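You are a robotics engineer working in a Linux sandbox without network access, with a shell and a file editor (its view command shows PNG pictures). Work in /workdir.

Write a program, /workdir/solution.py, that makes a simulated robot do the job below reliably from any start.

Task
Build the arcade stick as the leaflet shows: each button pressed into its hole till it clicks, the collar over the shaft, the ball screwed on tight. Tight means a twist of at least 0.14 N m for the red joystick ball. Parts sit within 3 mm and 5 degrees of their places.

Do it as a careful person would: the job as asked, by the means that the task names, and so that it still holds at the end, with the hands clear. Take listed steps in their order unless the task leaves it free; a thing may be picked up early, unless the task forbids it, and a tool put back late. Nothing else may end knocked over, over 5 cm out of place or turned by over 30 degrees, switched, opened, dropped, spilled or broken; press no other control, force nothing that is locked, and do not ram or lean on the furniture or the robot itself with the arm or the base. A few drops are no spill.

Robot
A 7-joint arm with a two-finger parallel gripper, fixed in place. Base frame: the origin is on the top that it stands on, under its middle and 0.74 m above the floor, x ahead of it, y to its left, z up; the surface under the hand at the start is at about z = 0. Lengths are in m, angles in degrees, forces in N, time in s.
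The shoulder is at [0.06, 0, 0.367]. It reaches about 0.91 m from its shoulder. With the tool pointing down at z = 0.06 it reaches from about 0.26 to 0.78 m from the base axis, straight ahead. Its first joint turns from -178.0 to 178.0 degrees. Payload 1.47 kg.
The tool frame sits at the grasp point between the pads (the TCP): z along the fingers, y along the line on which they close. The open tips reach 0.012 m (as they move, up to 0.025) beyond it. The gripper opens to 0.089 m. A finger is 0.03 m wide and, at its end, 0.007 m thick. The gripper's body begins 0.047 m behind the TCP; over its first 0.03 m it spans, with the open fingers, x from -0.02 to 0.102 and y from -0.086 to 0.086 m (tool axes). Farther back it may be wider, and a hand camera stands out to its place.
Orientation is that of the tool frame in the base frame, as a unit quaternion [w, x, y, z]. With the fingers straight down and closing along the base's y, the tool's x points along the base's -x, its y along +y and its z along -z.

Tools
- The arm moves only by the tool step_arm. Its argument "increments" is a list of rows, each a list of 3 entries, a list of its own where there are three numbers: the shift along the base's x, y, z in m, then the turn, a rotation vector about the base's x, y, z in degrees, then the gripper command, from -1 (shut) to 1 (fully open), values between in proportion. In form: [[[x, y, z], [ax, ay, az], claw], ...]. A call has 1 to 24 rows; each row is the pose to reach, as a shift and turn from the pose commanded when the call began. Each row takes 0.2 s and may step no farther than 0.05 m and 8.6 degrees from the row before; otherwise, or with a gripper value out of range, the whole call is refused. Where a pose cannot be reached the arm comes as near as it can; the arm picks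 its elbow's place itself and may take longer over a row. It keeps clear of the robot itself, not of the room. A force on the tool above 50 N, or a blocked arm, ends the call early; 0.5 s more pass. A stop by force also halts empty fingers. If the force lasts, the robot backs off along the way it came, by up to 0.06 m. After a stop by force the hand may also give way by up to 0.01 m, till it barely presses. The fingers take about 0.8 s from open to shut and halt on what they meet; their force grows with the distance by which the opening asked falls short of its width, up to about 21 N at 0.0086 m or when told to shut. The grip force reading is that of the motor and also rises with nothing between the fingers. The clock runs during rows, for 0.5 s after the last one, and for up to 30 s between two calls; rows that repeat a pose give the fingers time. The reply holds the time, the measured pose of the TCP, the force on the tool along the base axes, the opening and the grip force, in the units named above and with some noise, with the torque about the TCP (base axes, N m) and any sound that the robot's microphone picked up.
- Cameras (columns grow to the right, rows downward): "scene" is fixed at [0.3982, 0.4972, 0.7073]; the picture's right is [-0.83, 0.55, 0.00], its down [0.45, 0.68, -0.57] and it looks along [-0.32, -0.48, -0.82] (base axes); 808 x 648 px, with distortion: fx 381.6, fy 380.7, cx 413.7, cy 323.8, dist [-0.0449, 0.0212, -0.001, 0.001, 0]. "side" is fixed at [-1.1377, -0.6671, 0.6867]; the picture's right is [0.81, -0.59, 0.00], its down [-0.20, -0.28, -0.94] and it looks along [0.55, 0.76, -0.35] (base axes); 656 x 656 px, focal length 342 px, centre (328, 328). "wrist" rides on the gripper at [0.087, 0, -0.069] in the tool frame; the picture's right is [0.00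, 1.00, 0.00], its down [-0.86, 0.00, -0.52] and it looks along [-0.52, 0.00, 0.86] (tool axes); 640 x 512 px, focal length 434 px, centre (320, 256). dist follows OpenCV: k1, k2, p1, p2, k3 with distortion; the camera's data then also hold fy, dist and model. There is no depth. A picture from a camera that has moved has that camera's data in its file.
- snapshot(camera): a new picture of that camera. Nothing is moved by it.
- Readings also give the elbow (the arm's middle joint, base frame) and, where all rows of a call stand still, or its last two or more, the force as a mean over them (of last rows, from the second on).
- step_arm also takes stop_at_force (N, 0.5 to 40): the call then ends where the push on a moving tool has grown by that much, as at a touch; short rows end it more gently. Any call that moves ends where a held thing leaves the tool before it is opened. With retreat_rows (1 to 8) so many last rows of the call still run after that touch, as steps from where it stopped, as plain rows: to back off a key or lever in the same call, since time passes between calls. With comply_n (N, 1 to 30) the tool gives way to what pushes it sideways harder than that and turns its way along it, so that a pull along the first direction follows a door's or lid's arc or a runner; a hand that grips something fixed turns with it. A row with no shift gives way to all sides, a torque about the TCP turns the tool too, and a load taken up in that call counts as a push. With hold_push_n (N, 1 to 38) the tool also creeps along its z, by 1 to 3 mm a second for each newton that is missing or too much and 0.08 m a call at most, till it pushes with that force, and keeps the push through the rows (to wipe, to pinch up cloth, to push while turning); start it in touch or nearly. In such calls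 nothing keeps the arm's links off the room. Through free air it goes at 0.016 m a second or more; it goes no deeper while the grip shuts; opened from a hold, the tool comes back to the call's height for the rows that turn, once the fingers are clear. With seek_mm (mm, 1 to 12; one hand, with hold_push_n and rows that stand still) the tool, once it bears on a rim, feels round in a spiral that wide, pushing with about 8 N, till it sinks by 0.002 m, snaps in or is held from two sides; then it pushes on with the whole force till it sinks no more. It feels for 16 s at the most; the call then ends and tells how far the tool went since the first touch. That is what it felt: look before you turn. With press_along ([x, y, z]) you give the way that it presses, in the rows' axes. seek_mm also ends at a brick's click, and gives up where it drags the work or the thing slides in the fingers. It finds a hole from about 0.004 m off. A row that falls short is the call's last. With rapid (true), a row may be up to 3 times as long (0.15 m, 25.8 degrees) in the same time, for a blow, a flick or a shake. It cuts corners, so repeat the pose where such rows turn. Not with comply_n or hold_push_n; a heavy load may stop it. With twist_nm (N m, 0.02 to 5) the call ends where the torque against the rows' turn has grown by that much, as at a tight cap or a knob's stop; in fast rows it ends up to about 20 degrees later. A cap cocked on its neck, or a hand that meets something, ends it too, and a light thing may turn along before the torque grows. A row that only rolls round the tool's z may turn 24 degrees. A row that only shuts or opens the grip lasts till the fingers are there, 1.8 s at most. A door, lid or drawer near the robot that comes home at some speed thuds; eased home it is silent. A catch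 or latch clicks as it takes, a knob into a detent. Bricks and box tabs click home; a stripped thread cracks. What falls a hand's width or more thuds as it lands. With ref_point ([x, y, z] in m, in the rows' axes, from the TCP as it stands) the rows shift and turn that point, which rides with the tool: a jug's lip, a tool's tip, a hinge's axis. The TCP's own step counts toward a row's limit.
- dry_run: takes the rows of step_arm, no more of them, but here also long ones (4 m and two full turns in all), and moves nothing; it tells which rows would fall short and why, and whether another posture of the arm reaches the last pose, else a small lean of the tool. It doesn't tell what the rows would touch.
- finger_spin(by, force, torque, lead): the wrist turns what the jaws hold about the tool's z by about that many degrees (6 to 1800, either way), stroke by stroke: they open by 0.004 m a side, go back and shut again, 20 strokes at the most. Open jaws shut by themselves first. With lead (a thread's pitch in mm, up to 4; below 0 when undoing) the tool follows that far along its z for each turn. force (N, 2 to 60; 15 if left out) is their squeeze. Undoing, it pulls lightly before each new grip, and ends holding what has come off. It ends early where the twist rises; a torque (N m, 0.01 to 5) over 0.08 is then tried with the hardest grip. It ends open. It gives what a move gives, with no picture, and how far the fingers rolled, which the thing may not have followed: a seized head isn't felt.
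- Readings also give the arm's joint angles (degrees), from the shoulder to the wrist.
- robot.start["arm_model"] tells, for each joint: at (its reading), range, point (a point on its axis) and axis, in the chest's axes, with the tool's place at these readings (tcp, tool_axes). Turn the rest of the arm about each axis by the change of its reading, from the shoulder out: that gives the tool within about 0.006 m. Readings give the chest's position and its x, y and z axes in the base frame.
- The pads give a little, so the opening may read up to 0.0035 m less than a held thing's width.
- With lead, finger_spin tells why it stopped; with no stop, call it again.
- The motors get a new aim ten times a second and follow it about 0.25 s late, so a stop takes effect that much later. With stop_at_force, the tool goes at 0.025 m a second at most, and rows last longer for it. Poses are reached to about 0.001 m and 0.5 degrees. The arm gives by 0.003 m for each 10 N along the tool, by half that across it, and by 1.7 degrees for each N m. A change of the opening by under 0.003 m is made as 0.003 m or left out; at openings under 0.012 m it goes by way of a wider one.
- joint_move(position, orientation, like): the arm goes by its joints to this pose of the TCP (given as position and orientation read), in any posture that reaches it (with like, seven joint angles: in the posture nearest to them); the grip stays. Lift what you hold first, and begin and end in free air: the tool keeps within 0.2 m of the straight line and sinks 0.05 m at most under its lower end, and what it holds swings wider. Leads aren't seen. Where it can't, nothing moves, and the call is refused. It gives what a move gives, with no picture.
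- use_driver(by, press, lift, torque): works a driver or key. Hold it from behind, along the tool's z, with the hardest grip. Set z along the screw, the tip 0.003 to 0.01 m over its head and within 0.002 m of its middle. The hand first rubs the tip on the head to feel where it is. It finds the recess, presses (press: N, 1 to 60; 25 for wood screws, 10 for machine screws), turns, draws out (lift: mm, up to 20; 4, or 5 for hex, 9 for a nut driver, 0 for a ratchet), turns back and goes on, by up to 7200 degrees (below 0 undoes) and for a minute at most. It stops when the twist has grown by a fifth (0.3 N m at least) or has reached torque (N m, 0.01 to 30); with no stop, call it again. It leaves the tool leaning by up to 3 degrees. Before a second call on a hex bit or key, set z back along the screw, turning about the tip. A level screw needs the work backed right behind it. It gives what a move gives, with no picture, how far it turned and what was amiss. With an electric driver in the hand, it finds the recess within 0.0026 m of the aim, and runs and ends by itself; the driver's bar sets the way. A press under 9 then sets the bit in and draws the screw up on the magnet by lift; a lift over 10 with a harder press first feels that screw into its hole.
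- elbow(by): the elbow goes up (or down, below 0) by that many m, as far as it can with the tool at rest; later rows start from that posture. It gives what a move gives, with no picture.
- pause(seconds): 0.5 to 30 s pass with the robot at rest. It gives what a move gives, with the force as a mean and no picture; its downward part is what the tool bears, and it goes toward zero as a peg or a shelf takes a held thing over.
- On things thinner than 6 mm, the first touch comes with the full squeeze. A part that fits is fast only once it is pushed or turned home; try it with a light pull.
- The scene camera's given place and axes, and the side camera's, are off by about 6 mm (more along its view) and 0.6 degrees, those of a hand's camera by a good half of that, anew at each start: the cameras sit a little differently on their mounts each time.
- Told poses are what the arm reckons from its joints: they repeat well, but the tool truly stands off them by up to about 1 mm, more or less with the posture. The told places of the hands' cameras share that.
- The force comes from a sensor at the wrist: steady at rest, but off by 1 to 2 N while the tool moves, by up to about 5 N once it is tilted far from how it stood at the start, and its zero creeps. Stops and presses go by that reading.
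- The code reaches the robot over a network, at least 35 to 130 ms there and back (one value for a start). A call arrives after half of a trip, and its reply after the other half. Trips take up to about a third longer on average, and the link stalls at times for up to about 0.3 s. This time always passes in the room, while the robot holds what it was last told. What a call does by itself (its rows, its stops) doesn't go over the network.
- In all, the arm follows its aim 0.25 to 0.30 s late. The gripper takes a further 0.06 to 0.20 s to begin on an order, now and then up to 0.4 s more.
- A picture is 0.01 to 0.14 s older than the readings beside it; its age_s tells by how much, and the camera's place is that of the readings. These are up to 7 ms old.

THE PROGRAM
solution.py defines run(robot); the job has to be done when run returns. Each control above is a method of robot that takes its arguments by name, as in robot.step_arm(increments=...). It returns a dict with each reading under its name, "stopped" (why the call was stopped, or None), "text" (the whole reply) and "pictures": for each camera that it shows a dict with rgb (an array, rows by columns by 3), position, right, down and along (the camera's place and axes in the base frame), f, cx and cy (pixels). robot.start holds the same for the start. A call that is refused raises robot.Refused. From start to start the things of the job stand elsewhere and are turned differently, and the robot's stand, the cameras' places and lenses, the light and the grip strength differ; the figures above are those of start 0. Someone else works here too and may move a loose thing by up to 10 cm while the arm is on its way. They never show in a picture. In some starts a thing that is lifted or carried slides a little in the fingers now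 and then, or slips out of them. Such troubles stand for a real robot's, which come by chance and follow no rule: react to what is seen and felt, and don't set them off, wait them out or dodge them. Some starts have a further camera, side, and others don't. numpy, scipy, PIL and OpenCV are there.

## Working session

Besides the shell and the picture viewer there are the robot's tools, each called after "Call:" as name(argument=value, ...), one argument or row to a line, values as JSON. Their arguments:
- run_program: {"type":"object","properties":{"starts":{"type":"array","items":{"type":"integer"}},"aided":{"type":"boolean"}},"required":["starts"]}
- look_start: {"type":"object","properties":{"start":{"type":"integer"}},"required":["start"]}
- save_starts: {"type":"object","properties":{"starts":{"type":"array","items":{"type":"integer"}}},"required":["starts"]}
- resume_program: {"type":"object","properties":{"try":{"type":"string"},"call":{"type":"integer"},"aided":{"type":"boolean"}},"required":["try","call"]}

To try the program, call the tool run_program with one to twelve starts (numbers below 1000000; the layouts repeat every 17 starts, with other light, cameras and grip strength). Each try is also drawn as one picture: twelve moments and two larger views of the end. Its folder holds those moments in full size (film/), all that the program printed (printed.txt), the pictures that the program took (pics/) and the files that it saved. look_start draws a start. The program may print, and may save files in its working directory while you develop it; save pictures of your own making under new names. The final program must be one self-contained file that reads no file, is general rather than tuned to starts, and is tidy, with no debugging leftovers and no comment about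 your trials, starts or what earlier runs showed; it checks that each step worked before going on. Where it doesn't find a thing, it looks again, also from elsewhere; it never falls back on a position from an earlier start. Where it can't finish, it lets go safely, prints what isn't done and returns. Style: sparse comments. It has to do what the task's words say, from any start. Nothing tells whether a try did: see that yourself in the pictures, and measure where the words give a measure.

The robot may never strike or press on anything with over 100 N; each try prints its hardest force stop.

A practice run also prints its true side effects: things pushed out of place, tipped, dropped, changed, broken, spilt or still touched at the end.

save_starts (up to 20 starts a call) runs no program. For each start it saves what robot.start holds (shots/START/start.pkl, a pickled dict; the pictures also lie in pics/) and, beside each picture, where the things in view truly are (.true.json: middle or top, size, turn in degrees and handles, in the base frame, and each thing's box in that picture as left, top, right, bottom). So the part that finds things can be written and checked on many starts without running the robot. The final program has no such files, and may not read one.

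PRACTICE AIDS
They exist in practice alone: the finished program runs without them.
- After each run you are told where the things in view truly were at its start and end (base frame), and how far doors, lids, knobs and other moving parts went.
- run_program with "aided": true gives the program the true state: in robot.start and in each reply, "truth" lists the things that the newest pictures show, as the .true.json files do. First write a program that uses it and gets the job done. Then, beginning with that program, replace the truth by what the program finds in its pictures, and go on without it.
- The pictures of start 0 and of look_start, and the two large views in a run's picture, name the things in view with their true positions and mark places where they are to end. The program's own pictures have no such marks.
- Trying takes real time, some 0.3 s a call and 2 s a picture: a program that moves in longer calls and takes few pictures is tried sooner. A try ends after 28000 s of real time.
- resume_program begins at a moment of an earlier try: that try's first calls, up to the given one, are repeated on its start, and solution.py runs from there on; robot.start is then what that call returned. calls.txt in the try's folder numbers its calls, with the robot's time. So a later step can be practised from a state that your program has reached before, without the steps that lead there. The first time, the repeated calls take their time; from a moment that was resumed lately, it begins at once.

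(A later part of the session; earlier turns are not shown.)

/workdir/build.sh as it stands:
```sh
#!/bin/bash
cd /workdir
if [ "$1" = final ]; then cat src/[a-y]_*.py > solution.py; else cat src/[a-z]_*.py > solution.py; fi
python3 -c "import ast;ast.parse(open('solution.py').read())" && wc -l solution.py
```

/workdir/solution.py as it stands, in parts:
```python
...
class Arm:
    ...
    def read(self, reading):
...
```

```bash
cd /workdir && python3 - <<'E'
p='src/c_case.py'
s=open(p).read().rstrip('\n')+'\n'
open(p,'w').write(s)
E
./build.sh final; awk 'length>120' solution.py; python3 - <<'E'
s=open('/workdir/solution.py').read()
print('\n\n\n\n' in s)
E
python3 -m pyflakes solution.py 2>&1 | head; cat solution.py | sed -n 1,480p
```

```text
1508 solution.py
False
python3.13: No module named pyflakes
"""Builds the arcade stick: eight snap-in buttons, the dust collar and the ball top."""
from collections import namedtuple
from contextlib import suppress
from functools import partial
from itertools import product

import cv2
import numpy as np
from scipy.optimize import least_squares
from scipy.spatial.transform import Rotation

UP = np.array([0.0, 0.0, 1.0])
TRAY = 0.005

# How far the told poses and the hand camera's mount may be off: shift, then turn.
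ARM_ERROR = [0.0006] * 3 + [0.002] * 3
MOUNT_ERROR = [0.004] * 3 + [0.007] * 3

# Case frame: x from the stick to the buttons, y towards COIN and START.
UNDERSIDE, PANEL = 0.004, 0.049
CASE_HALF = (0.14, 0.085)
YELLOW_END = -0.03
YELLOW_PLATE = (-0.1396, -0.0846, 0.0), (-0.0304, 0.0846, 0.0484)
SHAFT = (-0.085, -0.012)
SHAFT_TOP = 0.082
HEXAGON = 0.0437

# The leaflet's button steps in order: colour, hole, hole radius.
HOLES = [
    ("white", (0.100, 0.056), 0.012), ("yellow", (0.056, 0.056), 0.012),
    ("red", (0.056, 0.004), 0.015), ("red", (0.012, -0.050), 0.015),
    ("blue", (0.012, -0.006), 0.015), ("blue", (0.100, -0.042), 0.015),
    ("green", (0.100, 0.002), 0.015), ("green", (0.056, -0.040), 0.015),
]

# profile: (radius, height) from the foot up. rings: sharp circles on the top as (radius, height, the side
# to which they darken, the least cosine between their outward direction and the eye).
Shape = namedtuple("Shape", "colour radius middle sunk profile rings")
Part = namedtuple("Part", "kind foot axis share")
FLANGE, BUTTON = 0.022, 0.031
SEAT = PANEL - FLANGE


def button_shape(colour, hole):
    body, rim, cap = hole - 0.00025, hole + 0.002, hole - 0.0025
    profile = [(body - 0.0014, 0), (body, 0.0018), (body, FLANGE), (rim, FLANGE), (rim, 0.0249), (cap, 0.0264),
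               (cap, 0.029), (0.8 * cap, 0.0297), (0.5 * cap, 0.0305), (0, BUTTON)]
    return Shape(colour, rim, 0.017, 0.024, profile, [(rim, 0.0249, 1, -0.3), (rim - 0.0037, 0.0262, -1, -0.05)])


SHAPES = {colour: button_shape(colour, radius) for colour, _, radius in HOLES}
SHAPES["collar"] = Shape("white", 0.019, 0.005, 0.002, [(0.019, 0), (0.019, 0.0024), (0.009, 0.0024), (0.0092, 0.016)],
                         [(0.019, 0.0024, 1, -0.35), (0.009, 0.016, 1, 0.15), (0.005, 0.0155, -1, -1),
                          (0.005, 0.0, -1, -1)])
SHAPES["ball"] = Shape("red", 0.0175, 0.0165, 0.0,
                       [(0.0175 * np.sin(a), 0.0165 - 0.0175 * np.cos(a)) for a in np.linspace(0.35, np.pi, 40)], [])


def unit(v):
    v = np.asarray(v, float)
    return v / np.maximum(np.linalg.norm(v, axis=-1, keepdims=True), 1e-12)


def turn(rotvec):
    return Rotation.from_rotvec(rotvec).as_matrix()


def wrap(angle):
    return (angle + np.pi) % (2 * np.pi) - np.pi


def lean(axis):
    """The shortest turn from upright to an axis, as a rotation vector."""
    return unit(np.cross(UP, axis) + [1e-9, 0, 0]) * np.arccos(np.clip(axis[2], -1, 1))


def to_base(pose, points):
    """Points given in a frame (x, y, yaw) that lies on the table, in the base frame."""
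    return np.asarray(points, float) @ turn(UP * pose[2]).T + [pose[0], pose[1], 0.0]


def to_local(pose, points):
    return (np.asarray(points, float) - [pose[0], pose[1], 0.0]) @ turn(UP * pose[2])


def middle(part):
    return part.foot + SHAPES[part.kind].middle * part.axis


def posed(kind, centre, axis, share=0.0):
    return Part(kind, centre - SHAPES[kind].middle * axis, axis, share)


class View:
    """A picture with its camera; fix holds the mount's error (shift, turn) in camera axes."""

    def __init__(self, picture, fix=None):
        self.rgb = np.asarray(picture["rgb"], np.float32)
        self.grey, self.tones = self.rgb.mean(2), {}
        self.told = np.array(picture["position"], float)
        axes = np.array([picture["right"], picture["down"], picture["along"]], float).T
        self.told_axes = Rotation.from_matrix(axes).as_matrix()
        self.focal = np.array([picture["f"], picture.get("fy", picture["f"])], float)
        self.centre = np.array([picture["cx"], picture["cy"]], float) - 0.5
        self.dist = np.array(picture.get("dist", np.zeros(5)), float)
        self.free = np.ones(self.rgb.shape[:2], np.uint8)
        self.correct(np.zeros(6) if fix is None else fix)

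    def correct(self, fix):
        self.eye = self.told + self.told_axes @ fix[:3]
        self.axes = self.told_axes @ turn(fix[3:])

    def project(self, points):
        local = (np.asarray(points, float) - self.eye) @ self.axes
        n = local[..., :2] / np.maximum(local[..., 2:], 1e-3)
        if self.dist.any():
            k1, k2, p1, p2, k3 = self.dist[:5]
            x, y = np.clip(n[..., 0], -3, 3), np.clip(n[..., 1], -3, 3)
            r2 = x * x + y * y
            gain = 1 + r2 * (k1 + r2 * (k2 + r2 * k3))
            n = np.stack([x * gain + 2 * p1 * x * y + p2 * (r2 + 2 * x * x),
                          y * gain + p1 * (r2 + 2 * y * y) + 2 * p2 * x * y], -1)
        return n * self.focal + self.centre

    def on_level(self, pixels, z):
        matrix = np.array([[self.focal[0], 0, self.centre[0]], [0, self.focal[1], self.centre[1]], [0, 0, 1]])
        n = cv2.undistortPoints(np.asarray(pixels, float).reshape(-1, 1, 2), matrix, self.dist).reshape(-1, 2)
        rays = np.c_[n, np.ones(len(n))] @ self.axes.T
        return self.eye + rays * ((z - self.eye[2]) / np.minimum(rays[:, 2:], -1e-3))

    def sample(self, image, pixels):
        pixels = np.clip(pixels, -9999, 9999).astype(np.float32)
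        return cv2.remap(image, pixels[..., 0], pixels[..., 1], cv2.INTER_LINEAR)

    def sees(self, pixels):
        height, width = self.free.shape
        u, v = np.round(np.clip(pixels[..., 0], -1, width)), np.round(np.clip(pixels[..., 1], -1, height))
        inside = (u >= 2) & (u < width - 2) & (v >= 2) & (v < height - 2)
        return inside & (self.free[(v * inside).astype(int), (u * inside).astype(int)] > 0)

    def hide(self, points):
        hull = cv2.convexHull(np.clip(self.project(points), -3000, 3000).astype(np.int32))
        cv2.fillConvexPoly(self.free, hull, 0)

    def tone(self, colour):
        """One channel in which a thing of this colour is bright."""
        mix = {"yellow": (0.5, 0.6, -1.1), "red": (1, -0.6, -0.5), "green": (-0.7, 1, -0.3), "blue": (-0.7, -0.25, 1)}
        if colour not in self.tones:
            self.tones[colour] = self.rgb @ np.float32(mix[colour]) if colour in mix else self.grey - self.rgb.std(2)
        return self.tones[colour]

    def scale(self, point):
        """Pixels per metre at a point."""
        return self.focal[0] / max((point - self.eye) @ self.axes[:, 2], 0.02)


def edge_normals(view, edges):
    """Outward normals in the picture of edges given as point, outward direction and tangent."""
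    pixels = view.project(edges[:, 0])
    along = unit(view.project(edges[:, 0] + 1e-4 * edges[:, 2]) - pixels)
    normals = np.c_[along[:, 1], -along[:, 0]]
    outward = view.project(edges[:, 0] + 1e-4 * edges[:, 1]) - pixels
    return normals * np.sign(np.sum(normals * outward, 1) + 1e-12)[:, None]


def find_edges(view, image, pixels, normals, span):
    """Looks along each normal for the nearest strong step; a one-channel image must fall outwards."""
    along = np.c_[-normals[:, 1], normals[:, 0]]
    steps = np.arange(-span - 1.5, span + 1.6, 0.5)
    line = pixels[:, None] + steps[:, None] * normals[:, None]
    profile = sum(view.sample(image, line + k * along[:, None]) for k in (-2, -1, 0, 1, 2)) / 5
    drop = profile[:, :-4] - profile[:, 4:]
    drop = np.linalg.norm(drop, axis=2) / np.sqrt(3) if drop.ndim == 3 else np.maximum(drop, 0)
    steps = steps[2:-2]
    peak = (drop[:, 1:-1] >= drop[:, :-2]) & (drop[:, 1:-1] > drop[:, 2:])
    best = np.argmax(peak * drop[:, 1:-1] * np.exp(-0.5 * (steps[1:-1] / span) ** 2), 1) + 1
    rows = np.arange(len(pixels))
    a, b, c = drop[rows, best - 1], drop[rows, best], drop[rows, best + 1]
    offset = steps[best] + 0.25 * np.clip((c - a) / np.maximum(2 * b - a - c, 1e-6), -1, 1)
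    seen = view.sees(pixels) & view.sees(line[:, 0]) & view.sees(line[:, -1])
    return pixels + offset[:, None] * normals, b * peak[rows, best - 1], seen


def circle(radius, z, count, centre=(0.0, 0.0)):
    """Points, outward directions and tangents of a level circle."""
    a = (np.arange(count) + 0.5) * 2 * np.pi / count
    outward = np.c_[np.cos(a), np.sin(a), np.zeros(count)]
    return np.stack([outward * radius + [centre[0], centre[1], z], outward, np.cross(UP, outward)], 1)


def segment(a, b, pitch=0.003):
    a, b = np.asarray(a, float), np.asarray(b, float)
    count = max(2, int(np.linalg.norm(b - a) / pitch))
    points = a + np.linspace(0.06, 0.94, count)[:, None] * (b - a)
    tangents = np.tile(unit(b - a), (count, 1))
    return np.stack([points, np.cross(tangents, UP), tangents], 1)


def robust(residuals, width):
    return np.sign(residuals) * width * np.sqrt(np.log1p((residuals / width) ** 2))


def likeness(rgb, colour):
    """From 0 to 1, how surely each pixel has this colour."""
    r, g, b = (rgb[..., i] + 8 for i in range(3))
    if colour == "yellow":
        ratio = np.minimum(np.minimum(r, g) / b / 1.3, 2.1 * np.minimum(g / r, r / g))
    elif colour == "red":
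        ratio = r / np.maximum(g, b) / 1.45
    elif colour == "green":
        ratio = np.minimum(g / r / 1.1, 1.08 * g / b)
    else:
        ratio = np.minimum(b / r / 1.15, 1.06 * b / g)
    return np.clip((ratio - 1.05) / 0.25, 0, 1)


def level_map(view, z, centre, half, cell):
    """The picture laid flat on the level z: its colours, which cells are seen, and their places."""
    steps = np.arange(-half, half, cell)
    x, y = np.meshgrid(centre[0] + steps, centre[1] + steps)
    places = np.stack([x, y, np.full_like(x, z)], -1)
    pixels = view.project(places)
    return view.sample(cv2.GaussianBlur(view.rgb, (0, 0), 1.0), pixels), view.sees(pixels), places


def case_kernels(yaw, cell):
    steps = np.arange(-0.2, 0.2001, cell)
    u, v = np.meshgrid(steps, steps)
    x, y = u * np.cos(yaw) + v * np.sin(yaw), v * np.cos(yaw) - u * np.sin(yaw)
    dx, dy = abs(x - SHAFT[0]), abs(y - SHAFT[1])
    hexagon = np.maximum(dx, 0.5 * dx + 0.866 * dy) < 0.866 * HEXAGON
    top = (abs(x) < CASE_HALF[0]) & (abs(y) < CASE_HALF[1])
    around = ~top & (abs(x) < CASE_HALF[0] + 0.03) & (abs(y) < CASE_HALF[1] + 0.03)
    yellow, black, hexagon, around = (np.float32(m / m.sum()) for m in (
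        top & (x < YELLOW_END) & ~hexagon, top & (x > YELLOW_END), hexagon, around))
    return yellow - 0.5 * hexagon - 0.7 * black - 0.5 * around, 0.15 * (yellow + around - hexagon) - 0.15 * black


def search_case(view):
    """The best match for the yellow and black top: its pose and a score of up to about 1.3."""
    pose, half, yaws = np.array([0.3, 0.0, 0.0]), 0.85, np.radians(np.arange(0, 360, 6))
    for cell in (0.008, 0.002):
        rgb, seen, places = level_map(view, PANEL, pose, half, cell)
        if seen.sum() < 50:
            return pose, 0.0
        light = np.log(rgb[..., :2].mean(2) + 5)
        light = np.float32(np.clip(light - np.percentile(light[seen], 60), -1.5, 0.5) * seen)
        yellow = np.float32(likeness(rgb, "yellow") * seen)
        score = -np.inf
        for yaw in yaws:
            first, second = case_kernels(yaw, cell)
            match = cv2.matchTemplate(yellow, first, cv2.TM_CCORR) + cv2.matchTemplate(light, second, cv2.TM_CCORR)
            i, j = np.unravel_index(match.argmax(), match.shape)
            if match[i, j] > score:
                score, best = match[i, j], np.r_[places[i + len(first) // 2, j + len(first) // 2, :2], yaw]
        pose, half, yaws = best, 0.225, best[2] + np.radians(np.arange(-6, 6.1, 1))
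    return pose, float(score)


def case_edges(eye, filled):
    """The edges of the case's top that show clearly from the eye (case frame)."""
    edges = []
    for i, (colour, place, radius) in enumerate(HOLES):
        if i in filled:
            radius, height, _, least = SHAPES[colour].rings[0]
            ring = circle(radius, PANEL - FLANGE + height, 36, place)
            edges.append(ring[ring[:, 1] @ unit(eye - [*place, PANEL]) > least])
        else:
            edges.append(circle(radius, PANEL, 36, place))
    corners = circle(HEXAGON, PANEL, 6, SHAFT)[:, 0]
    edges += [segment(corners[i - 1], corners[i]) for i in range(6)]
    a, b = CASE_HALF
    rim = [segment((YELLOW_END, -b, PANEL), (YELLOW_END, b, PANEL), 0.004)]
    for i, side in product((0, 1), (-1, 1)):
        z, pitch = (PANEL, 0.004) if side * eye[i] < CASE_HALF[i] else (UNDERSIDE, 0.01)
        ends = [(side * a, k * b, z) if i == 0 else (k * a, side * b, z) for k in (-1, 1)]
        rim.append(segment(*ends, pitch))
    rim = np.concatenate(rim)
    yellow = (rim[:, 0, 0] <= YELLOW_END) & (rim[:, 0, 2] > UNDERSIDE)
    rim[yellow, 0] = np.clip(rim[yellow, 0], *YELLOW_PLATE)
    return np.concatenate([*edges, rim])


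def fit_case(views, pose, filled=(), fix=None):
    """Fits the case to its edges, and with a fix given the camera's mount too; each view may be a little off.

    Returns the pose, the fix and the share of edges met in the worst view (0 where they leave the pose loose)."""
    start = np.r_[pose, np.zeros(6 * len(views)), [] if fix is None else fix]
    spread = np.r_[0.01, 0.01, 0.05, ARM_ERROR * len(views), [] if fix is None else MOUNT_ERROR]
    models = [case_edges(to_local(pose, view.eye), filled) for view in views]
    x = start.copy()

    def placed(x, i, points):
        shift, tilt = x[3 + 6 * i:9 + 6 * i].reshape(2, 3)
        return to_base(x, points + shift + np.cross(tilt, points - PANEL * UP))

    def misses(x):
        out = []
        for i, (view, (points, targets, normals)) in enumerate(zip(views, found)):
            if fix is not None:
                view.correct(x[-6:])
            out.append(np.sum((view.project(placed(x, i, points)) - targets) * normals, 1))
        return out

    for span in (16, 10, 6, 3, 2, 2):
        found, counts = [], []
        for i, (view, model) in enumerate(zip(views, models)):
            edges = model @ turn(UP * x[2]).T
            edges[:, 0] = placed(x, i, model[:, 0])
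            normals = edge_normals(view, edges)
            targets, strength, seen = find_edges(view, view.rgb, view.project(edges[:, 0]), normals, span)
            good = seen & (strength > 4)
            found.append((model[good, 0], targets[good], normals[good]))
            counts.append(seen.sum())
        if min(len(points) for points, _, _ in found) < 40:
            return np.array(pose), fix, 0.0
        result = least_squares(lambda x: np.r_[robust(np.concatenate(misses(x)), span / 4), (x - start) / spread],
                               x, x_scale=spread, max_nfev=8)
        x = result.x
    limits = [max(0.9, 0.00035 * view.focal[0] / (view.eye[2] - PANEL)) for view in views]
    share = min(np.sum(abs(miss) < limit) / count for miss, limit, count in zip(misses(x), limits, counts))
    loose = np.sqrt(np.diag(np.linalg.inv(result.jac.T @ result.jac))[:2].max()) > 0.0013
    return x[:3], None if fix is None else x[-6:], 0.0 if loose else float(share)


def surface(shape):
    profile = np.array(shape.profile)
    between = [a + k * (b - a) for a, b in zip(profile, profile[1:]) if b[1] - a[1] > 0.004
               for k in np.linspace(0.1, 0.9, 9)]
    profile = np.array([*profile, *between])
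    return (profile[:, None, :1] * circle(1.0, 0.0, 90)[:, 0] + profile[:, None, 1:] * UP).reshape(-1, 3)


def outline(view, shape, foot, axes):
    """Points (part frame) round a part's outline, and their outward normals in the picture."""
    skin = surface(shape)
    pixels = view.project(foot + skin @ axes.T)
    spokes = pixels - (pixels.min(0) + pixels.max(0)) / 2
    sector = np.floor(np.arctan2(spokes[:, 1], spokes[:, 0]) * 30 / np.pi)
    order = np.lexsort((np.linalg.norm(spokes, axis=1), sector))
    rim = order[np.r_[np.diff(sector[order]) > 0, True]]
    along = unit(np.roll(pixels[rim], -1, 0) - np.roll(pixels[rim], 1, 0))
    return skin[rim], np.c_[along[:, 1], -along[:, 0]]


def part_edges(view, shape, foot, axes, whole):
    """Points (part frame), normals and sides of a part's edges; unless whole, its foot may be hidden."""
    eye = unit((view.eye - foot - shape.middle * axes[:, 2]) @ axes)
    points, normals = outline(view, shape, foot, axes)
    bare = whole | (points[:, 2] >= shape.sunk)
    groups = [(points[bare], normals[bare], 1)]
    for radius, height, side, least in shape.rings:
        if eye[2] * (1 if height else -1) > 0.3 and (side < 0 or not whole):
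            local = circle(radius, height, 48)
            local = local[local[:, 1] @ eye > least]
            edges = local @ axes.T
            edges[:, 0] += foot
            groups.append((local[:, 0], side * edge_normals(view, edges), side))
    points, normals, sides = zip(*groups)
    return np.concatenate(points), np.concatenate(normals), np.repeat(sides, [len(p) for p in points])


def match_part(view, shape, foot, axes, whole, span):
    """A part's edge points, their normals, the steps found near them, their strength, and which are seen and inner."""
    points, normals, sides = part_edges(view, shape, foot, axes, whole)
    pixels, inner = view.project(foot + points @ axes.T), sides < 0
    # Close by, the hand's shadow can leave a white part darker than its ground.
    any_step = span < 4 if whole else view.scale(foot) > 2800 and (span < 4 or shape.colour == "white")
    image = view.rgb if any_step else view.tone(shape.colour)
    targets, strength, seen = find_edges(view, image, pixels, normals, span)
    if inner.any():
        targets[inner], strength[inner], _ = find_edges(view, view.grey, pixels[inner], normals[inner], max(span, 3))
    return points, normals, targets, strength, seen, inner


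def fit_part(views, part, spread, reach, whole=False):
    """Fits a part to its edges; spread tells how far it may be off ahead, sideways, in height and in tilt."""
    shape, centre, start = SHAPES[part.kind], middle(part), turn(lean(part.axis))
    scale, spread = views[0].scale(centre), np.array(spread)[[0, 1, 2, 3, 3, 3]] + 1e-5
    sideways = unit(views[0].axes[:, 0] * [1, 1, 0])
    frame = np.array([np.cross(UP, sideways), sideways, UP])
    x = np.zeros(6)

    def placed(x):
        axes = turn(x[3:]) @ start
        return centre + x[:3] @ frame - shape.middle * axes[:, 2], axes

    def misses(x):
        foot, axes = placed(x)
        return np.concatenate([np.sum((view.project(foot + points @ axes.T) - targets) * normals, 1)
                               for view, (points, normals, targets, *_) in zip(views, matches)])

    for span in np.geomspace(max(reach * scale, 3), 2, 4):
        matches = [match_part(view, shape, *placed(x), whole, span) for view in views]
        strength, seen, inner = (np.concatenate(column) for column in list(zip(*matches))[3:])
        good = seen & (strength > 5)
        if good.sum() < 12:
            return part._replace(share=0.0)
        weight = good * np.sqrt(np.minimum(strength / np.median(strength[good]), 1)) * np.where(inner, 0.5, 1)
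        x = least_squares(lambda x: np.r_[weight * robust(misses(x), span / 3), 0.7 * x / spread],
                          x, x_scale=spread, max_nfev=6).x
    met = good & (abs(misses(x)) < np.where(inner, max(0.0012 * scale, 1.2), 1.2))
    groups = [inner | ~inner] if whole else [inner, ~inner]
    share = min(met[group].sum() / max(seen[group].sum(), 0.6 * group.sum()) for group in groups if group.any())
    foot, axes = placed(x)
    return Part(part.kind, foot, axes[:, 2], float(share))


def best_fit(view, guesses, spread, reach, whole=False):
    """The best of the fits from several guesses, the likeliest of which comes first."""
    best = None
    for guess in guesses:
        part = fit_part([view], guess, spread, reach, whole)
        if best is None or part.share > best.share + 0.03:
            best = part
        if best.share > 0.88:
            break
    return best


def around(part, distance):
    return [part, *(part._replace(foot=part.foot + shift) for shift in circle(distance, 0, 6)[:, 0])]


# The leaflet's frame lies under the middle of its foot, y pointing behind it.
LEAFLET_HALF, LEAFLET_SLANT, LEAFLET_SLOPE = 0.21, 0.30, np.radians(60)

# Its larger pictures: left, right, bottom, top (cm, along the board), brightness, yellowness.
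LEAFLET_PRINT = [
    (9, 15.8, 1.2, 8, 0.1, 0), (4.5, 9, 1.2, 8, 0.5, 1), (-12, -4.5, 2, 7, 0.1, 0), (-15.5, -11, 3, 8, 0.5, 1),
    (-16.5, -11, 19, 23, 0.1, 0), (-19.5, -16, 20.5, 24.5, 0.5, 1), (-10, -2, 18.5, 22, 0.5, 0),
    (3, 10, 18.5, 24, 0.5, 0), (-19, -11, 9.5, 16, 0.5, 0), (14, 19, 19, 23, 0.5, 0),
    (-8, -1, 9.5, 15, 0.7, 0.7), (3, 8, 9.5, 14, 0.7, 0.7),
]


def on_leaflet(u, w):
    return np.stack([u, w * np.cos(LEAFLET_SLOPE), 0.005 + w * np.sin(LEAFLET_SLOPE)], -1)


def search_leaflet(views, case):
    """Matches the leaflet's print in the space behind the case: its pose and a score of up to 1."""
    pose, ranges = np.r_[to_base(case, [0, 0.17, 0])[:2], case[2]], np.array([0.2, 0.12, 0.55])
    for pitch, counts in ((2.0, (21, 17, 13)), (1.0, (9, 9, 9)), (1.0, (7, 7, 7))):
        u, w = (a.ravel() for a in np.meshgrid(np.arange(-23 + pitch / 2, 23, pitch), np.arange(pitch / 2, 32, pitch)))
        wanted = np.where(((abs(u) < 21) & (w < 30))[:, None], [1.0, 0.0], [0.4, 0.0])
        for left, right, bottom, top, *looks in LEAFLET_PRINT:
            wanted[(u > left) & (u < right) & (w > bottom) & (w < top)] = looks
        grid = np.stack(np.meshgrid(*(np.linspace(-r, r, n) for r, n in zip(ranges, counts))), -1).reshape(-1, 3)
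        poses = np.c_[to_base(pose, grid * [1, 1, 0])[:, :2], pose[2] + grid[:, 2]]
        board = on_leaflet(u / 100, w / 100)
        points = np.array([to_base(p, board) for p in poses])
        total, weight = np.zeros(len(poses)), np.full(len(poses), 0.15 * len(u))
        for view in views:
            pixels = view.project(points)
            facing = unit(np.cross(points[:, 5] - points[:, 0], points[:, -1] - points[:, 0]))
            seen = view.sees(pixels) & (np.sum(facing * unit(view.eye - points[:, len(u) // 2]), 1) > 0.15)[:, None]
            image = cv2.GaussianBlur(np.dstack([view.grey, likeness(view.rgb, "yellow")]), (0, 0), 2 * pitch)
            mask, count = seen[..., None], np.maximum(seen.sum(1), 1)
            a, b = ((x - (x * mask).sum(1, keepdims=True) / count[:, None, None]) * mask
                    for x in (view.sample(image, pixels), wanted[None]))
            match = (a * b).sum(1) / np.sqrt((a * a).sum(1) * (b * b).sum(1) + 1e-3)
            total, weight = total + count * (match @ [0.6, 0.4]), weight + count
        best = np.argmax(total / weight)
        pose, ranges = poses[best], 2.4 * ranges / (np.array(counts) - 1)
    return pose, float(total[best] / weight[best])


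def blobs(view, centre, half):
    """Spots of a part's size that stand out all round in one of the parts' colours: colour, pixel, contrast."""
    cell = 0.002
    rgb, seen, places = level_map(view, 0.022, centre, half, cell)
    spokes = circle(1 / cell, 0, 16)[:, 0, :2]

    def at(image, radius):
        return np.array([np.roll(image, np.round(-radius * spoke).astype(int), (1, 0)) for spoke in spokes])

    known = at(seen, 0.01) & at(seen, 0.02)
    found = []
    for colour, least in (("white", 0.07), ("yellow", 0.3), ("red", 0.3), ("blue", 0.3), ("green", 0.3)):
```

```bash
cd /workdir && sed -n 480,1030p solution.py
```

```text
    for colour, least in (("white", 0.07), ("yellow", 0.3), ("red", 0.3), ("blue", 0.3), ("green", 0.3)):
        radii = [0.017, 0.023, 0.03] + [0.038] * (SHAPES[colour].radius > 0.015)
        image = np.log(rgb.min(2) + 20) if colour == "white" else likeness(rgb, colour) * (rgb.max(2) > 30)
        image = cv2.GaussianBlur(np.float32(image), (0, 0), 0.8)
        image = cv2.morphologyEx(image, cv2.MORPH_CLOSE, cv2.getStructuringElement(cv2.MORPH_ELLIPSE, (7, 7)))
        outside = np.where(seen, image, np.inf)
        drops = np.maximum(at(image, 0.005), at(image, 0.01)) - np.minimum.reduce([at(outside, r) for r in radii])
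        weakest = np.partition(np.where(known, drops, 1), 2, axis=0)[:3].mean(0)
        contrast = cv2.GaussianBlur(np.float32(np.maximum(weakest, 0) * (known.sum(0) > 9)), (0, 0), 1.5)
        peaks = (contrast > least) & (contrast == cv2.dilate(contrast, np.ones((17, 17))))
        found += [(colour, view.project(places[i, j]), contrast[i, j]) for i, j in np.argwhere(peaks)]
    return found


def over_case(case, point, margin=0.0):
    return bool(np.all(abs(to_local(case, point)[:2]) < np.add(CASE_HALF, margin)))


def identify(view, colour, pixel, level):
    """The best fitting part of a colour near a pixel that stands upright at about this level."""
    tone, fits = view.tone(colour), []
    for kind, shape in SHAPES.items():
        if shape.colour != colour:
            continue
        foot = np.r_[view.on_level(pixel, level + shape.middle + 0.002)[0, :2], level]
        if shape.rings:
            radius, height = shape.rings[0][:2]
            feet = foot + np.mgrid[-8:9, -8:9, :1].reshape(3, -1).T * 0.002
            inner, outer = (view.sample(tone, view.project(feet[:, None] + circle(radius + d, height, 32)[:, 0]))
                            for d in (-0.002, 0.002))
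            foot = feet[np.clip(inner - outer, -25, 25).mean(1).argmax()]
        fits.append(fit_part([view], Part(kind, foot, UP, 0.0), (0.006, 0.006, 0.003, 0), 0.005))
    # A red button's outline can pass for the ball's, but not the other way round.
    return max(fits, key=lambda part: part.share + (part.kind == "red" and part.share > 0.6))


def directions(count):
    """Unit vectors spread evenly over the sphere, from straight up to straight down."""
    z, a = np.linspace(1, -1, count), np.arange(count) * np.pi * (3 - np.sqrt(5))
    return np.c_[np.sqrt(1 - z * z) * np.cos(a), np.sqrt(1 - z * z) * np.sin(a), z]


def any_pose(views, kind, near):
    """The best fit to several views of a part that may lie any way up."""
    shape = SHAPES[kind]
    centres, brighter, apart = near + np.mgrid[-10:11, -10:11, -2:3].reshape(3, -1).T * 0.0025, 0, 0
    for view in views:
        spokes = shape.radius * circle(1, 0, 16)[:, 0] @ view.axes.T
        inner, outer = (view.project(centres[:, None] + k * spokes) for k in (0.6, 1.3))
        tone, seen = view.tone(shape.colour), view.sees(inner)
        brighter = brighter + (np.tanh((view.sample(tone, inner) - view.sample(tone, outer)) / 40) * seen).mean(1)
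        step = np.linalg.norm(view.sample(view.rgb, inner) - view.sample(view.rgb, outer), axis=2)
        apart = apart + np.percentile(np.minimum(step, 40) * seen, 25, axis=1)
    spread = (0.004, 0.004, 0.004, 0.4 * bool(shape.rings))
    fits = [posed(kind, centres[contrast.argmax()], axis) for contrast in (brighter, apart)
            for axis in directions(24 if shape.rings else 1)]
    for distance in (0.005, 0.003, 0.002):
        fits = [fit_part(views, part, spread, distance, True) for part in fits]
        fits = sorted(fits, key=lambda part: -part.share)[:4]
        best = fits[0]
        if shape.rings:
            fits += [posed(kind, middle(best) - 0.003 * best.axis, best.axis * [-1, -1, z]) for z in (-1, 1)]
            fits += [posed(kind, middle(best), axis) for axis in (UP, -UP)]
    return best


def stands_out(views, part):
    """Whether a fitted part shows its colour against the ground; a tray's empty ring has only the outline."""
    shape, steps = SHAPES[part.kind], []
    for view in views:
        spokes = shape.radius * circle(1, 0, 16)[:, 0] @ view.axes.T
        pixels = view.project(middle(part) + np.array([0.5 * spokes, 1.5 * spokes]))
        inner, outer = np.median(view.sample(view.tone(shape.colour), pixels), axis=1)
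        steps.append(inner - outer)
    return np.median(steps) > 18


def ball_axis(views, centre):
    """The ball's axis by its hole, a dark round spot, if a view shows that."""
    ways = directions(3000)
    rings = circle(1, 0, 12)[:, 0] @ turn([lean(way) for way in ways]).transpose(0, 2, 1)
    contrast = np.zeros(len(ways))
    for view in views:
        red = cv2.GaussianBlur(view.rgb[..., 0], (0, 0), 0.7)
        inner, outer = (view.project(centre + height * ways[:, None] + radius * rings)
                        for height, radius in ((0.0158, 0.0017), (0.0166, 0.0052)))
        dark, bright = view.sample(red, inner).mean(1), view.sample(red, outer).min(1)
        shown = view.sees(outer).all(1) & (ways @ unit(view.eye - centre) > 0.45)
        contrast = np.maximum(contrast, shown * (bright - dark) / (bright + 20))
    return -ways[contrast.argmax()] if contrast.max() > 0.12 else None


# A stance is the tool's x, y, z, then swing (the hand camera's bearing from straight outwards),
# pitch (camera up) and roll.
SHOULDER = np.array([0.06, 0.0, 0.0])
OPEN = 0.089
TIP = 0.0244
CAMERA = np.array([0.087, 0.0, -0.069])
WRIST, WRIST_RADIUS = np.array([-0.076, 0.0, -0.247]), 0.08
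FLIP = np.diag([1.0, -1.0, -1.0])

# The wrist folds over, to either side, for work close to the base.
Posture = namedtuple("Posture", "like swings farthest")
PLAIN = Posture((0, 10, 0, 140, 0, 30, 0), (-120, 120), 0.70)
POSTURES = [PLAIN, Posture((-50, 20, 60, 145, 150, -30, -150), (-240, 0), 0.55),
            Posture((50, 20, -60, 145, -150, -30, 150), (0, 240), 0.55)]


class Setback(Exception):
    """A step went wrong and may be tried again."""


class OutOfReach(Setback):
    pass


def azimuth(point):
    return np.arctan2(point[1], point[0] - SHOULDER[0])


def radius_of(points):
    return np.hypot(points[..., 0] - SHOULDER[0], points[..., 1])


def at_radius(stance, radius):
    stance = np.array(stance, float)
    stance[:2] = SHOULDER[:2] + radius * unit(stance[:2] - SHOULDER[:2])
    return stance


def at_height(stance, z):
    return np.r_[stance[:2], z, stance[3:]]


def tool_axes(stance):
    return turn(UP * (azimuth(stance) + stance[3])) @ turn([stance[5], -stance[4], 0.0]) @ FLIP


def stance_for(point, offset, swing, tilt):
    """The stance that brings an offset (tool frame) to a point."""
    position = point - tool_axes([*point, swing, *tilt]) @ offset
    return np.r_[position, swing + wrap(azimuth(point) - azimuth(position)), tilt]


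def slant(axis, pitch):
    """How far from upright an axis (tool frame) lies with the tool at this pitch."""
    return np.arccos(np.clip(axis[0] * np.sin(pitch) - axis[2] * np.cos(pitch), -1, 1))


def reach(stance, posture):
    """The least and the greatest distance from the base axis at which a stance can be taken."""
    z, swing, pitch, roll = stance[2:]
    least = np.interp(z, [0.15, 0.2], [0.27, 0.258]) if posture is PLAIN else max(
        np.interp(z, [0.045, 0.09, 0.11, 0.12, 0.14, 0.3], [0.145, 0.157, 0.167, 0.18, 0.205, 0.25]),
        np.interp(abs(np.degrees(wrap(swing))), [40, 60, 90, 120, 180], [0.14, 0.165, 0.185, 0.2, 0.26]))
    gain = 0.24 * (np.sin(pitch) * np.cos(swing) - roll * np.sin(swing))
    return least + gain, posture.farthest + gain


def in_reach(stance, posture):
    return at_radius(stance, np.clip(radius_of(stance), *reach(stance, posture)))


def resample(path, pace):
    """Stances along a path, at most a row's shift and turn apart, without its first."""
    path = np.array(path)
    steps = np.diff(path, axis=0)
    spin = abs(np.diff(np.unwrap([azimuth(s) for s in path])) + steps[:, 3]) + np.linalg.norm(steps[:, 4:], axis=1)
    rows = np.maximum(np.linalg.norm(steps[:, :3], axis=1) / pace, np.degrees(spin) / 7.5)
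    total = np.r_[0, np.cumsum(rows + 1e-9)]
    at = np.linspace(0, total[-1], int(np.ceil(total[-1])) + 1)[1:]
    return list(np.array([np.interp(at, total, column) for column in path.T]).T)


def hand_points(opening):
    """Points on the fingers, the gripper's body, the camera and the wrist (tool frame)."""
    side = opening / 2
    sections = [(TIP, 0.013, side + 0.007), (0.01, 0.015, side + 0.011), (-0.02, 0.018, side + 0.026),
                (-0.047, 0.02, side + 0.042), (-0.08, 0.035, 0.07), (-0.13, 0.05, 0.05), (-0.2, 0.05, 0.05)]
    points = [(x * a, y * b, z) for z, x, y in sections for a in (-1, 0, 1)
              for b in ((-1, 1) if z > -0.03 else (-1, -0.5, 0, 0.5, 1))]
    points += [(x, y, z) for x, z in ((0.07, -0.08), (0.1, -0.06), (0.117, -0.09), (-0.06, -0.075), (-0.06, -0.12))
               for y in (-0.018, 0.018)]
    return np.array(points)


class Arm:
    def __init__(self, robot):
        self.robot, self.posture, self.opening, self.heard = robot, PLAIN, OPEN, ""
        self.read(robot.start)

    def read(self, reading):
        w, x, y, z = reading["orientation"]
        self.position, self.axes = np.array(reading["position"]), Rotation.from_quat([x, y, z, w]).as_matrix()
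        self.width, self.force, self.stopped = reading["grip_width"], reading["ft_force"], reading["stopped"]
        self.heard += "".join(line for line in reading["text"].splitlines() if line.startswith("heard"))
        tilt = lean(-self.axes[:, 2])
        ahead = turn(-tilt) @ self.axes[:, 0]
        heading = np.arctan2(ahead[1], ahead[0])
        roll, pitch, _ = turn(-UP * heading) @ tilt
        roughly = -np.radians(reading["joint angles"][4] + reading["joint angles"][6])
        self.swing = roughly + wrap(heading - azimuth(self.position) - roughly)
        self.stance = np.r_[self.position, self.swing, -pitch, roll]

    def row(self, shift, rotvec=(0, 0, 0)):
        return [list(map(float, shift)), list(map(float, np.degrees(rotvec))), 2 * self.opening / OPEN - 1]

    def rows(self, stances, position, axes):
        rows, last = [], np.zeros(3)
        for stance in stances:
            short = Rotation.from_matrix(tool_axes(stance) @ axes.T).as_rotvec()
            last = min(short, short - 2 * np.pi * unit(short), key=lambda rotvec: np.linalg.norm(rotvec - last))
            rows.append(self.row(stance[:3] - position, last))
        return rows

    def follow(self, legs, pace=0.04, **options):
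        """Goes along legs of stances, pausing between them; tells whether it got to the end."""
        path = [self.stance]
        for leg in legs:
            path += resample([path[-1], *leg], pace)
            path.append(path[-1])
        position, axes = self.position, self.axes
        for first in range(1, len(path), 22):
            part = path[first:first + 22]
            self.read(self.robot.step_arm(increments=self.rows(part, position, axes), **options))
            if self.stopped:
                return False
            position, axes = part[-1][:3], tool_axes(part[-1])
        return np.linalg.norm(self.position - position) < 0.005

    def can_follow(self, stances):
        picks = np.unique(np.round(np.linspace(0, len(stances) - 1, 24)).astype(int))
        try:
            reply = self.robot.dry_run(increments=self.rows(np.array(stances)[picks], self.position, self.axes))
        except self.robot.Refused:
            return False
        return "fall short" not in reply["text"]

    def shift(self, by, pace=0.01, **options):
        count = int(np.clip(np.ceil(np.linalg.norm(by) / pace), 1, 23))
        rows = [self.row(np.multiply(by, k / count)) for k in (*range(1, count + 1), count)]
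        self.read(self.robot.step_arm(increments=rows, **options))
        return not self.stopped

    def grip(self, opening):
        self.opening = opening
        self.read(self.robot.step_arm(increments=[self.row(np.zeros(3))]))

    def jump(self, stance, posture):
        """Goes by the joints; tells whether the arm took that posture."""
        like = np.array(posture.like) + np.degrees([azimuth(stance), 0, 0, 0, 0, 0, -stance[3]])
        x, y, z, w = Rotation.from_matrix(tool_axes(stance)).as_quat()
        try:
            reply = self.robot.joint_move(position=stance[:3].tolist(), orientation=[w, x, y, z],
                                          like=np.clip(like, -170, 170).tolist())
        except self.robot.Refused:
            return False
        self.read(reply)
        fifth = reply["joint angles"][4]
        self.posture = POSTURES[0 if abs(fifth) < 75 else 1 if fifth > 0 else 2]
        return self.posture is posture


HIGH = 0.31
SURE = 0.6

# Walls may stand further than this beside the case and behind the leaflet's foot.
BESIDE, BEHIND = 0.58, 0.17


class Bench:
    """What is known of the table, and the hand's ways over it."""

    def __init__(self, robot):
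        self.robot, self.arm = robot, Arm(robot)
        self.fix = np.zeros(6)
        self.case = self.leaflet = self.held = self.laid = None
        self.parts, self.odd, self.hints, self.tidy, self.misses, self.left = [], [], [], [], [], []
        self.seated, self.fitted, self.fallen = [], [], {}
        self.chosen, self.failed = self.arm.stance, []

    def scene(self):
        return View(self.robot.snapshot(camera="scene")["pictures"]["scene"])

    def look(self):
        arm = self.arm
        view = View(self.robot.snapshot(camera="wrist")["pictures"]["wrist"], self.fix)
        arm.position = arm.stance[:3] = view.told - arm.axes @ CAMERA
        side, tip = arm.width / 2, np.interp(arm.width, [0.035, 0.05, 0.07, OPEN], [TIP, 0.0225, 0.0185, 0.012])
        for sign in (-1, 1):
            for sections in (((tip + 0.001, 0.014, 0.008), (tip - 0.03, 0.017, 0.012)),
                             ((tip - 0.016, 0.012, 0.016), (tip - 0.045, 0.017, 0.023), (tip - 0.07, 0.02, 0.03))):
                corners = [(x * a, sign * (side + b), z) for z, x, y in sections for a in (-1, 1) for b in (0, y)]
                view.hide(arm.position + np.array(corners) @ arm.axes.T)
        return view

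    def on_case(self, place, z):
        return to_base(self.case, [*place, z])

    def behind_case(self, view, point):
        return point[2] < PANEL / 2 and over_case(self.case, view.on_level(view.project(point), PANEL)[0])

    def room(self, points):
        """How far points are from the leaflet, the walls, the robot's plate and its column."""
        x, y, z = np.moveaxis(points, -1, 0)
        gaps = [np.maximum.reduce([abs(x + 0.003) - 0.143, abs(y - 0.05) - 0.18, z - 0.102]), radius_of(points) - 0.065]
        if self.leaflet is not None:
            u, v, _ = np.moveaxis(to_local(self.leaflet, points), -1, 0)
            front = z * np.cos(LEAFLET_SLOPE) - v * np.sin(LEAFLET_SLOPE)
            gaps += [np.maximum.reduce([abs(u) - LEAFLET_HALF, front, z - 0.27]), BEHIND - v,
                     BESIDE - abs(to_local(self.case, points)[..., 0])]
        return np.minimum.reduce(gaps)

    def hand(self, stance, opening):
        return stance[:3] + hand_points(opening) @ tool_axes(stance).T

    def clearance(self, stance, opening):
        """The room round the hand and, where a steep pitch brings it low, round the wrist."""
        gap = self.room(self.hand(stance, opening)).min()
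        if abs(stance[4]) < 0.45:
            return gap
        return min(gap, self.room(stance[:3] + tool_axes(stance) @ (WRIST * [np.sign(stance[4]), 0, 1])) - WRIST_RADIUS)

    def strays(self, stance):
        """Whether a stance is low over ground away from the robot, the case and the trays."""
        known = any(np.linalg.norm((stance[:3] - spot)[:2]) < 0.1 for spot in self.tidy)
        return stance[2] < 0.16 and radius_of(stance) > 0.3 and not (known or over_case(self.case, stance[:3], 0.13))

    def cost(self, stance, opening, posture, others):
        """Grows as the hand nears something, hangs over unknown ground or winds up its wrist."""
        points = self.hand(stance, opening)
        local = to_local(self.case, points)
        beside = (abs(local[:, :2]) - CASE_HALF).max(1)
        fingertips = hand_points(opening)[:, 2] > 0
        gaps = [np.maximum(beside, points[:, 2] - np.where(fingertips, PANEL, SEAT + BUTTON)), points[:, 2]]
        tops = [(self.on_case(SHAFT, 0.11 if "ball" in self.fitted else SHAFT_TOP), 0.018)]
        for top, radius in tops + [(middle(part) + 0.018 * UP, SHAPES[part.kind].radius) for part in others]:
            gaps.append(np.maximum(np.linalg.norm((points - top)[:, :2], axis=1) - radius, points[:, 2] - top[2]))
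        stray = np.min([beside] + [np.linalg.norm((points - spot)[:, :2], axis=1) for spot in self.tidy], axis=0)
        wrist = (posture.like[6] - np.degrees(stance[3])) / 150
        cramped = (posture is PLAIN and stance[2] < 0.15) * max(0, 0.32 - radius_of(stance)) / 0.025
        tight = sum(2 * max(0, 1 - gap.min() / 0.008) ** 2 for gap in gaps)
        return (4 * max(0, 1 - self.clearance(stance, opening) / 0.03) ** 2 + tight + cramped + 0.3 * wrist ** 4
                + 8 * np.max(np.clip(stray - 0.06, 0, 0.06) * (points[:, 2] < 0.125)))

    def options(self, point, offset, opening, tilt=(0, 0), others=()):
        """Stances that bring an offset to a point, as (cost, posture, stance), for each posture."""
        found = []
        for posture in POSTURES:
            for swing in np.radians(np.arange(posture.swings[0], posture.swings[1] + 1, 10)):
                stance = stance_for(point, np.array(offset), swing, tilt)
                least, most = reach(stance, posture)
                if least <= radius_of(stance) <= most and self.clearance(stance, opening) > -0.008:
                    found.append((self.cost(stance, opening, posture, others), posture, stance))
        return found

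    def route(self, goal):
        """Up, across and down, high enough to clear the leaflet and far enough from the base."""
        arm = self.arm
        tall = 0.11 if "ball" in self.fitted else SHAFT_TOP
        lowest = tall + 0.012 + (TIP if self.held is None else max(0.037, self.held.foot[2]))
        opening = max(arm.width, arm.opening)
        wanted = min(0.015, *(self.clearance(s, opening) - 0.003 for s in (arm.stance, goal)))
        for z in [*np.arange(lowest, HIGH, 0.04), HIGH]:
            corners = [arm.stance, *(at_height(s, max(z, s[2])) for s in (arm.stance, goal)), goal]
            legs = [[in_reach(s, arm.posture) for s in resample(pair, 0.012)] for pair in zip(corners, corners[1:])
                    if np.linalg.norm(pair[1] - pair[0]) > 0.003]
            if all(self.clearance(s, opening) > wanted for leg in legs for s in leg):
                break
        return [*legs[:-1], [*legs[-1][:-1], goal]] if legs else [[goal]]

    def is_clear(self, path):
        """Whether the hand stays off the leaflet and the robot, or at least gets no deeper in."""
        gaps = [self.clearance(stance, self.arm.opening) for stance in (self.arm.stance, *path)]
        return gaps[-1] > 0.002 and min(gaps) > min(gaps[0], 0) - 0.003

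    def move(self, legs):
        guard = {"stop_at_force": 8} if any(self.strays(stance) for leg in legs for stance in leg) else {}
        if not self.arm.follow(legs, 0.04 if self.held is None else 0.028, **guard):
            raise Setback(f"the hand didn't get there ({self.arm.stopped})")

    def change_posture(self, posture):
        """Takes a posture afresh, by way of the plain one; tells whether that worked."""
        arm = self.arm
        for step in [posture] if posture is arm.posture or PLAIN in (posture, arm.posture) else [PLAIN, posture]:
            side = sum(step.swings) + sum(arm.posture.swings)
            bearings = np.clip(azimuth(arm.position), -0.9, 0.9) + np.radians(np.arange(-60, 61, 15))
            spots = [np.r_[SHOULDER + [0.27 * np.cos(a), 0.27 * np.sin(a), 0.23], np.sign(side) * np.pi / 2, 0, 0]
                     for a in bearings]
            spots.sort(key=lambda s: 0.1 * np.linalg.norm(s[:3] - arm.position) - min(self.room(s[:3]), 0.2))
            for spot in spots[:3]:
                self.move(self.route(spot))
                if arm.jump(spot, step):
                    break
            else:
                return False
        return True

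    def approach(self, options, height):
        """Goes to a height above the best of the options that the arm can take, and returns that stance."""
        arm = self.arm

        def effort(option):
            cost, posture, stance = option
            failures = sum(np.linalg.norm((stance - other) * [20, 20, 20, 1, 2, 2]) < 0.5 for other in self.failed)
            return cost + 0.5 * failures + (0.04 * abs(stance[3] - arm.swing) if posture is arm.posture else 0.6)

        # The posture can only be changed with an empty hand.
        options = sorted((option for option in options if self.held is None or option[1] is arm.posture), key=effort)
        options = [option for option in options if option[0] < options[0][0] + 4]
        for posture in dict.fromkeys(option[1] for option in options):
            for afresh in [False] * (posture is arm.posture) + [True] * (self.held is None):
                if afresh and not self.change_posture(posture):
                    continue
                stances = [stance for _, way, stance in options if way is posture]
                for rank in np.unique(np.geomspace(1, len(stances), 12).astype(int)):
                    stance = stances[rank - 1]
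                    above = at_height(stance, max(height, stance[2]))
                    while above[2] > stance[2] + 0.004 and reach(above, posture)[0] > radius_of(above):
                        above[2] -= 0.004
                    legs = self.route(above)
                    path = sum(legs, [])
                    if self.is_clear(path) and arm.can_follow([*path, stance]):
                        self.chosen = stance
                        self.move(legs)
                        return stance
        raise OutOfReach("the place is out of reach")

    def view_of(self, point, height, side=None):
        """A wrist picture of a point from about this height and, if given, with about this swing."""
        options = []
        for posture in POSTURES if height < 0.2 or self.held is not None else [PLAIN]:
            for swing in np.radians(np.arange(posture.swings[0], posture.swings[1] + 1, 15)):
                if side is None or abs(wrap(swing - side)) < (0.6 if height < 0.2 else 0.1):
                    stance = in_reach(np.r_[point[:2], height, swing, 0, 0], posture)
                    x, y, z = (point - stance[:3]) @ tool_axes(stance) - CAMERA
                    aside = np.hypot(np.arctan2(-x, z) - 0.42, 0.7 * y / np.hypot(x, z))
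                    options.append((self.cost(stance, OPEN, posture, []) + 8 * aside ** 2, posture, stance))
        self.approach(options, height)
        return self.look()

    def views_round(self, point):
        """Near pictures of a point from three sides."""
        self.arm.opening, views = OPEN, []
        for side in sorted((-2.1, 0, 2.1), key=lambda side: abs(wrap(side - self.arm.swing))):
            with suppress(OutOfReach):
                views.append(self.view_of(point, max(0.135, point[2] + 0.09), side))
        return views

    def find_case(self, view):
        """Looks for the case where it was and, short of a clear match, anywhere in the picture."""
        pose, _, share = fit_case([view], self.case, self.seated)
        if share < 0.75:
            other, _, rival = fit_case([view], search_case(view)[0], self.seated)
            pose, share = (other, rival) if rival > share + 0.03 else (pose, share)
        if share > 0.55:
            self.case = pose
        return share > 0.55

    def case_spots(self):
        """Places to look at for the case: where the scene camera shows it, then all round."""
        pose, score = search_case(self.scene())
        spots = [SHOULDER + [0.34 * np.cos(a), 0.34 * np.sin(a), PANEL] for a in (0.0, 0.7, -0.7, 1.4, -1.4)]
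        return [np.r_[pose[:2], PANEL]] * (score > 0.7) + spots

    def regain_case(self):
        if self.find_case(self.view_of(self.on_case((0, 0), PANEL), 0.19)):
            return
        if not any(self.find_case(self.view_of(spot, HIGH)) for spot in self.case_spots()):
            raise Setback("the case is nowhere to be seen")

    def survey(self):
        """Finds the case and the leaflet, and learns how the hand camera sits on its mount."""
        arm = self.arm
        arm.follow([[at_height(at_radius(arm.stance, 0.33), max(arm.position[2], 0.33))]])
        spots = self.case_spots()
        self.case = np.r_[spots[0][:2], 0.0]
        arm.jump(np.r_[at_radius(spots[0], 0.34)[:2], 0.33, np.copysign(np.pi / 2, arm.swing), 0, 0], PLAIN)
        for _ in range(len(spots)):
            views = [self.view_of(spots.pop(0), HIGH, np.copysign(np.pi / 2, arm.swing))]
            arm.jump(arm.stance * [1, 1, 1, -1, 0, 0], PLAIN)
            views.append(self.look())
            (pose, score), (other, _) = sorted(map(search_case, views), key=lambda found: -found[1])
            if score < 0.7:
                continue
            spots.insert(0, np.r_[pose[:2], PANEL])
            if np.linalg.norm((other - pose)[:2]) < 0.03:
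                pose[:2] = (pose + other)[:2] / 2
            pose, fix, share = fit_case(views, pose, self.seated, self.fix)
            if share < 0.6:
                continue
            self.case, self.fix = pose, fix
            self.leaflet, score = search_leaflet([self.scene(), *views], pose)
            if score < 0.3:
                self.leaflet = np.r_[self.on_case((0, CASE_HALF[1] + 0.02), 0)[:2], pose[2]]
            for view in views:
                self.add_hints(view)
            for place in (SHAFT, HOLES[2][1]):
                side = np.copysign(np.pi / 2, arm.swing) * (1 if place == SHAFT else -1)
                with suppress(OutOfReach):
                    views.append(self.view_of(self.on_case(place, PANEL), 0.17, side))
            pose, fix, share = fit_case(views, pose, self.seated, fix)
            if share > 0.45:
                self.case, self.fix = pose, fix
                return
        raise Setback("the case is nowhere to be seen")

    def built_in(self, point, holes=None):
        places = [HOLES[i][1] for i in holes or self.seated] + [SHAFT] * bool(self.fitted)
        return any(np.linalg.norm(to_local(self.case, point)[:2] - place) < 0.018 for place in places)

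    def loose_blobs(self, view, centre, half):
        """Spots of colour that are neither printed on the leaflet nor already built in."""
        u, w = np.array([[-1, 1, 1, -1], [0, 0, 1, 1]])
        board = to_base(self.leaflet, on_leaflet(u * (LEAFLET_HALF + 0.005), w * (LEAFLET_SLANT + 0.01) - 0.005))
        rim = np.concatenate([np.linspace(board[i - 1], board[i], 30) for i in range(4)])
        rim = rim[(rim - view.eye) @ view.axes[:, 2] > 0.05]
        if len(rim) > 2:
            view.hide(rim)
        # A green circuit board shows through the open holes.
        holes = {} if "green" in self.fallen else {"green": range(len(HOLES))}
        return [(colour, pixel, contrast) for colour, pixel, contrast in blobs(view, centre, half)
                if not self.built_in(view.on_level(pixel, PANEL + 0.003)[0], holes.get(colour))]

    def add_hints(self, view):
        for colour, pixel, contrast in self.loose_blobs(view, self.case, 0.6):
            spot = view.on_level(pixel, 0.022)[0]
            odds = contrast - max(0, np.linalg.norm(spot[:2] - self.case[:2]) - 0.35)
            if 0.12 < radius_of(spot) < 0.85 and abs(azimuth(spot)) < 1.9 and odds > 0 and self.room(spot) > 0:
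                self.hints.append((odds * (0.3 if over_case(self.case, spot, 0.02) else 1), colour, spot))

    def scan(self, view):
        """Renews from a near view the lists of upright parts and of spots that match none."""
        def shown(point):
            return view.sees(view.project(point + 0.02 * circle(1, 0, 6)[:, 0])).all() and view.scale(point) > 1400

        def gone(old):
            return shown(middle(old)) or any(np.linalg.norm(middle(old) - middle(new)) < 0.025 for new in parts + odd)

        parts, odd = [], []
        for colour, pixel, contrast in self.loose_blobs(view, self.arm.position, 0.3):
            level = PANEL if over_case(self.case, view.on_level(pixel, PANEL + 0.012)[0]) else TRAY
            spot = view.on_level(pixel, level + 0.014)[0]
            if view.scale(spot) > 1100:
                part = identify(view, colour, pixel, level)
                if part.share > SURE:
                    parts.append(part)
                elif contrast > 0.4 or level == TRAY:
                    odd.append(posed(colour, spot, UP, contrast))
        self.parts = parts + [old for old in self.parts if not gone(old)]
        self.odd = odd + [old for old in self.odd if not gone(old)]
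```

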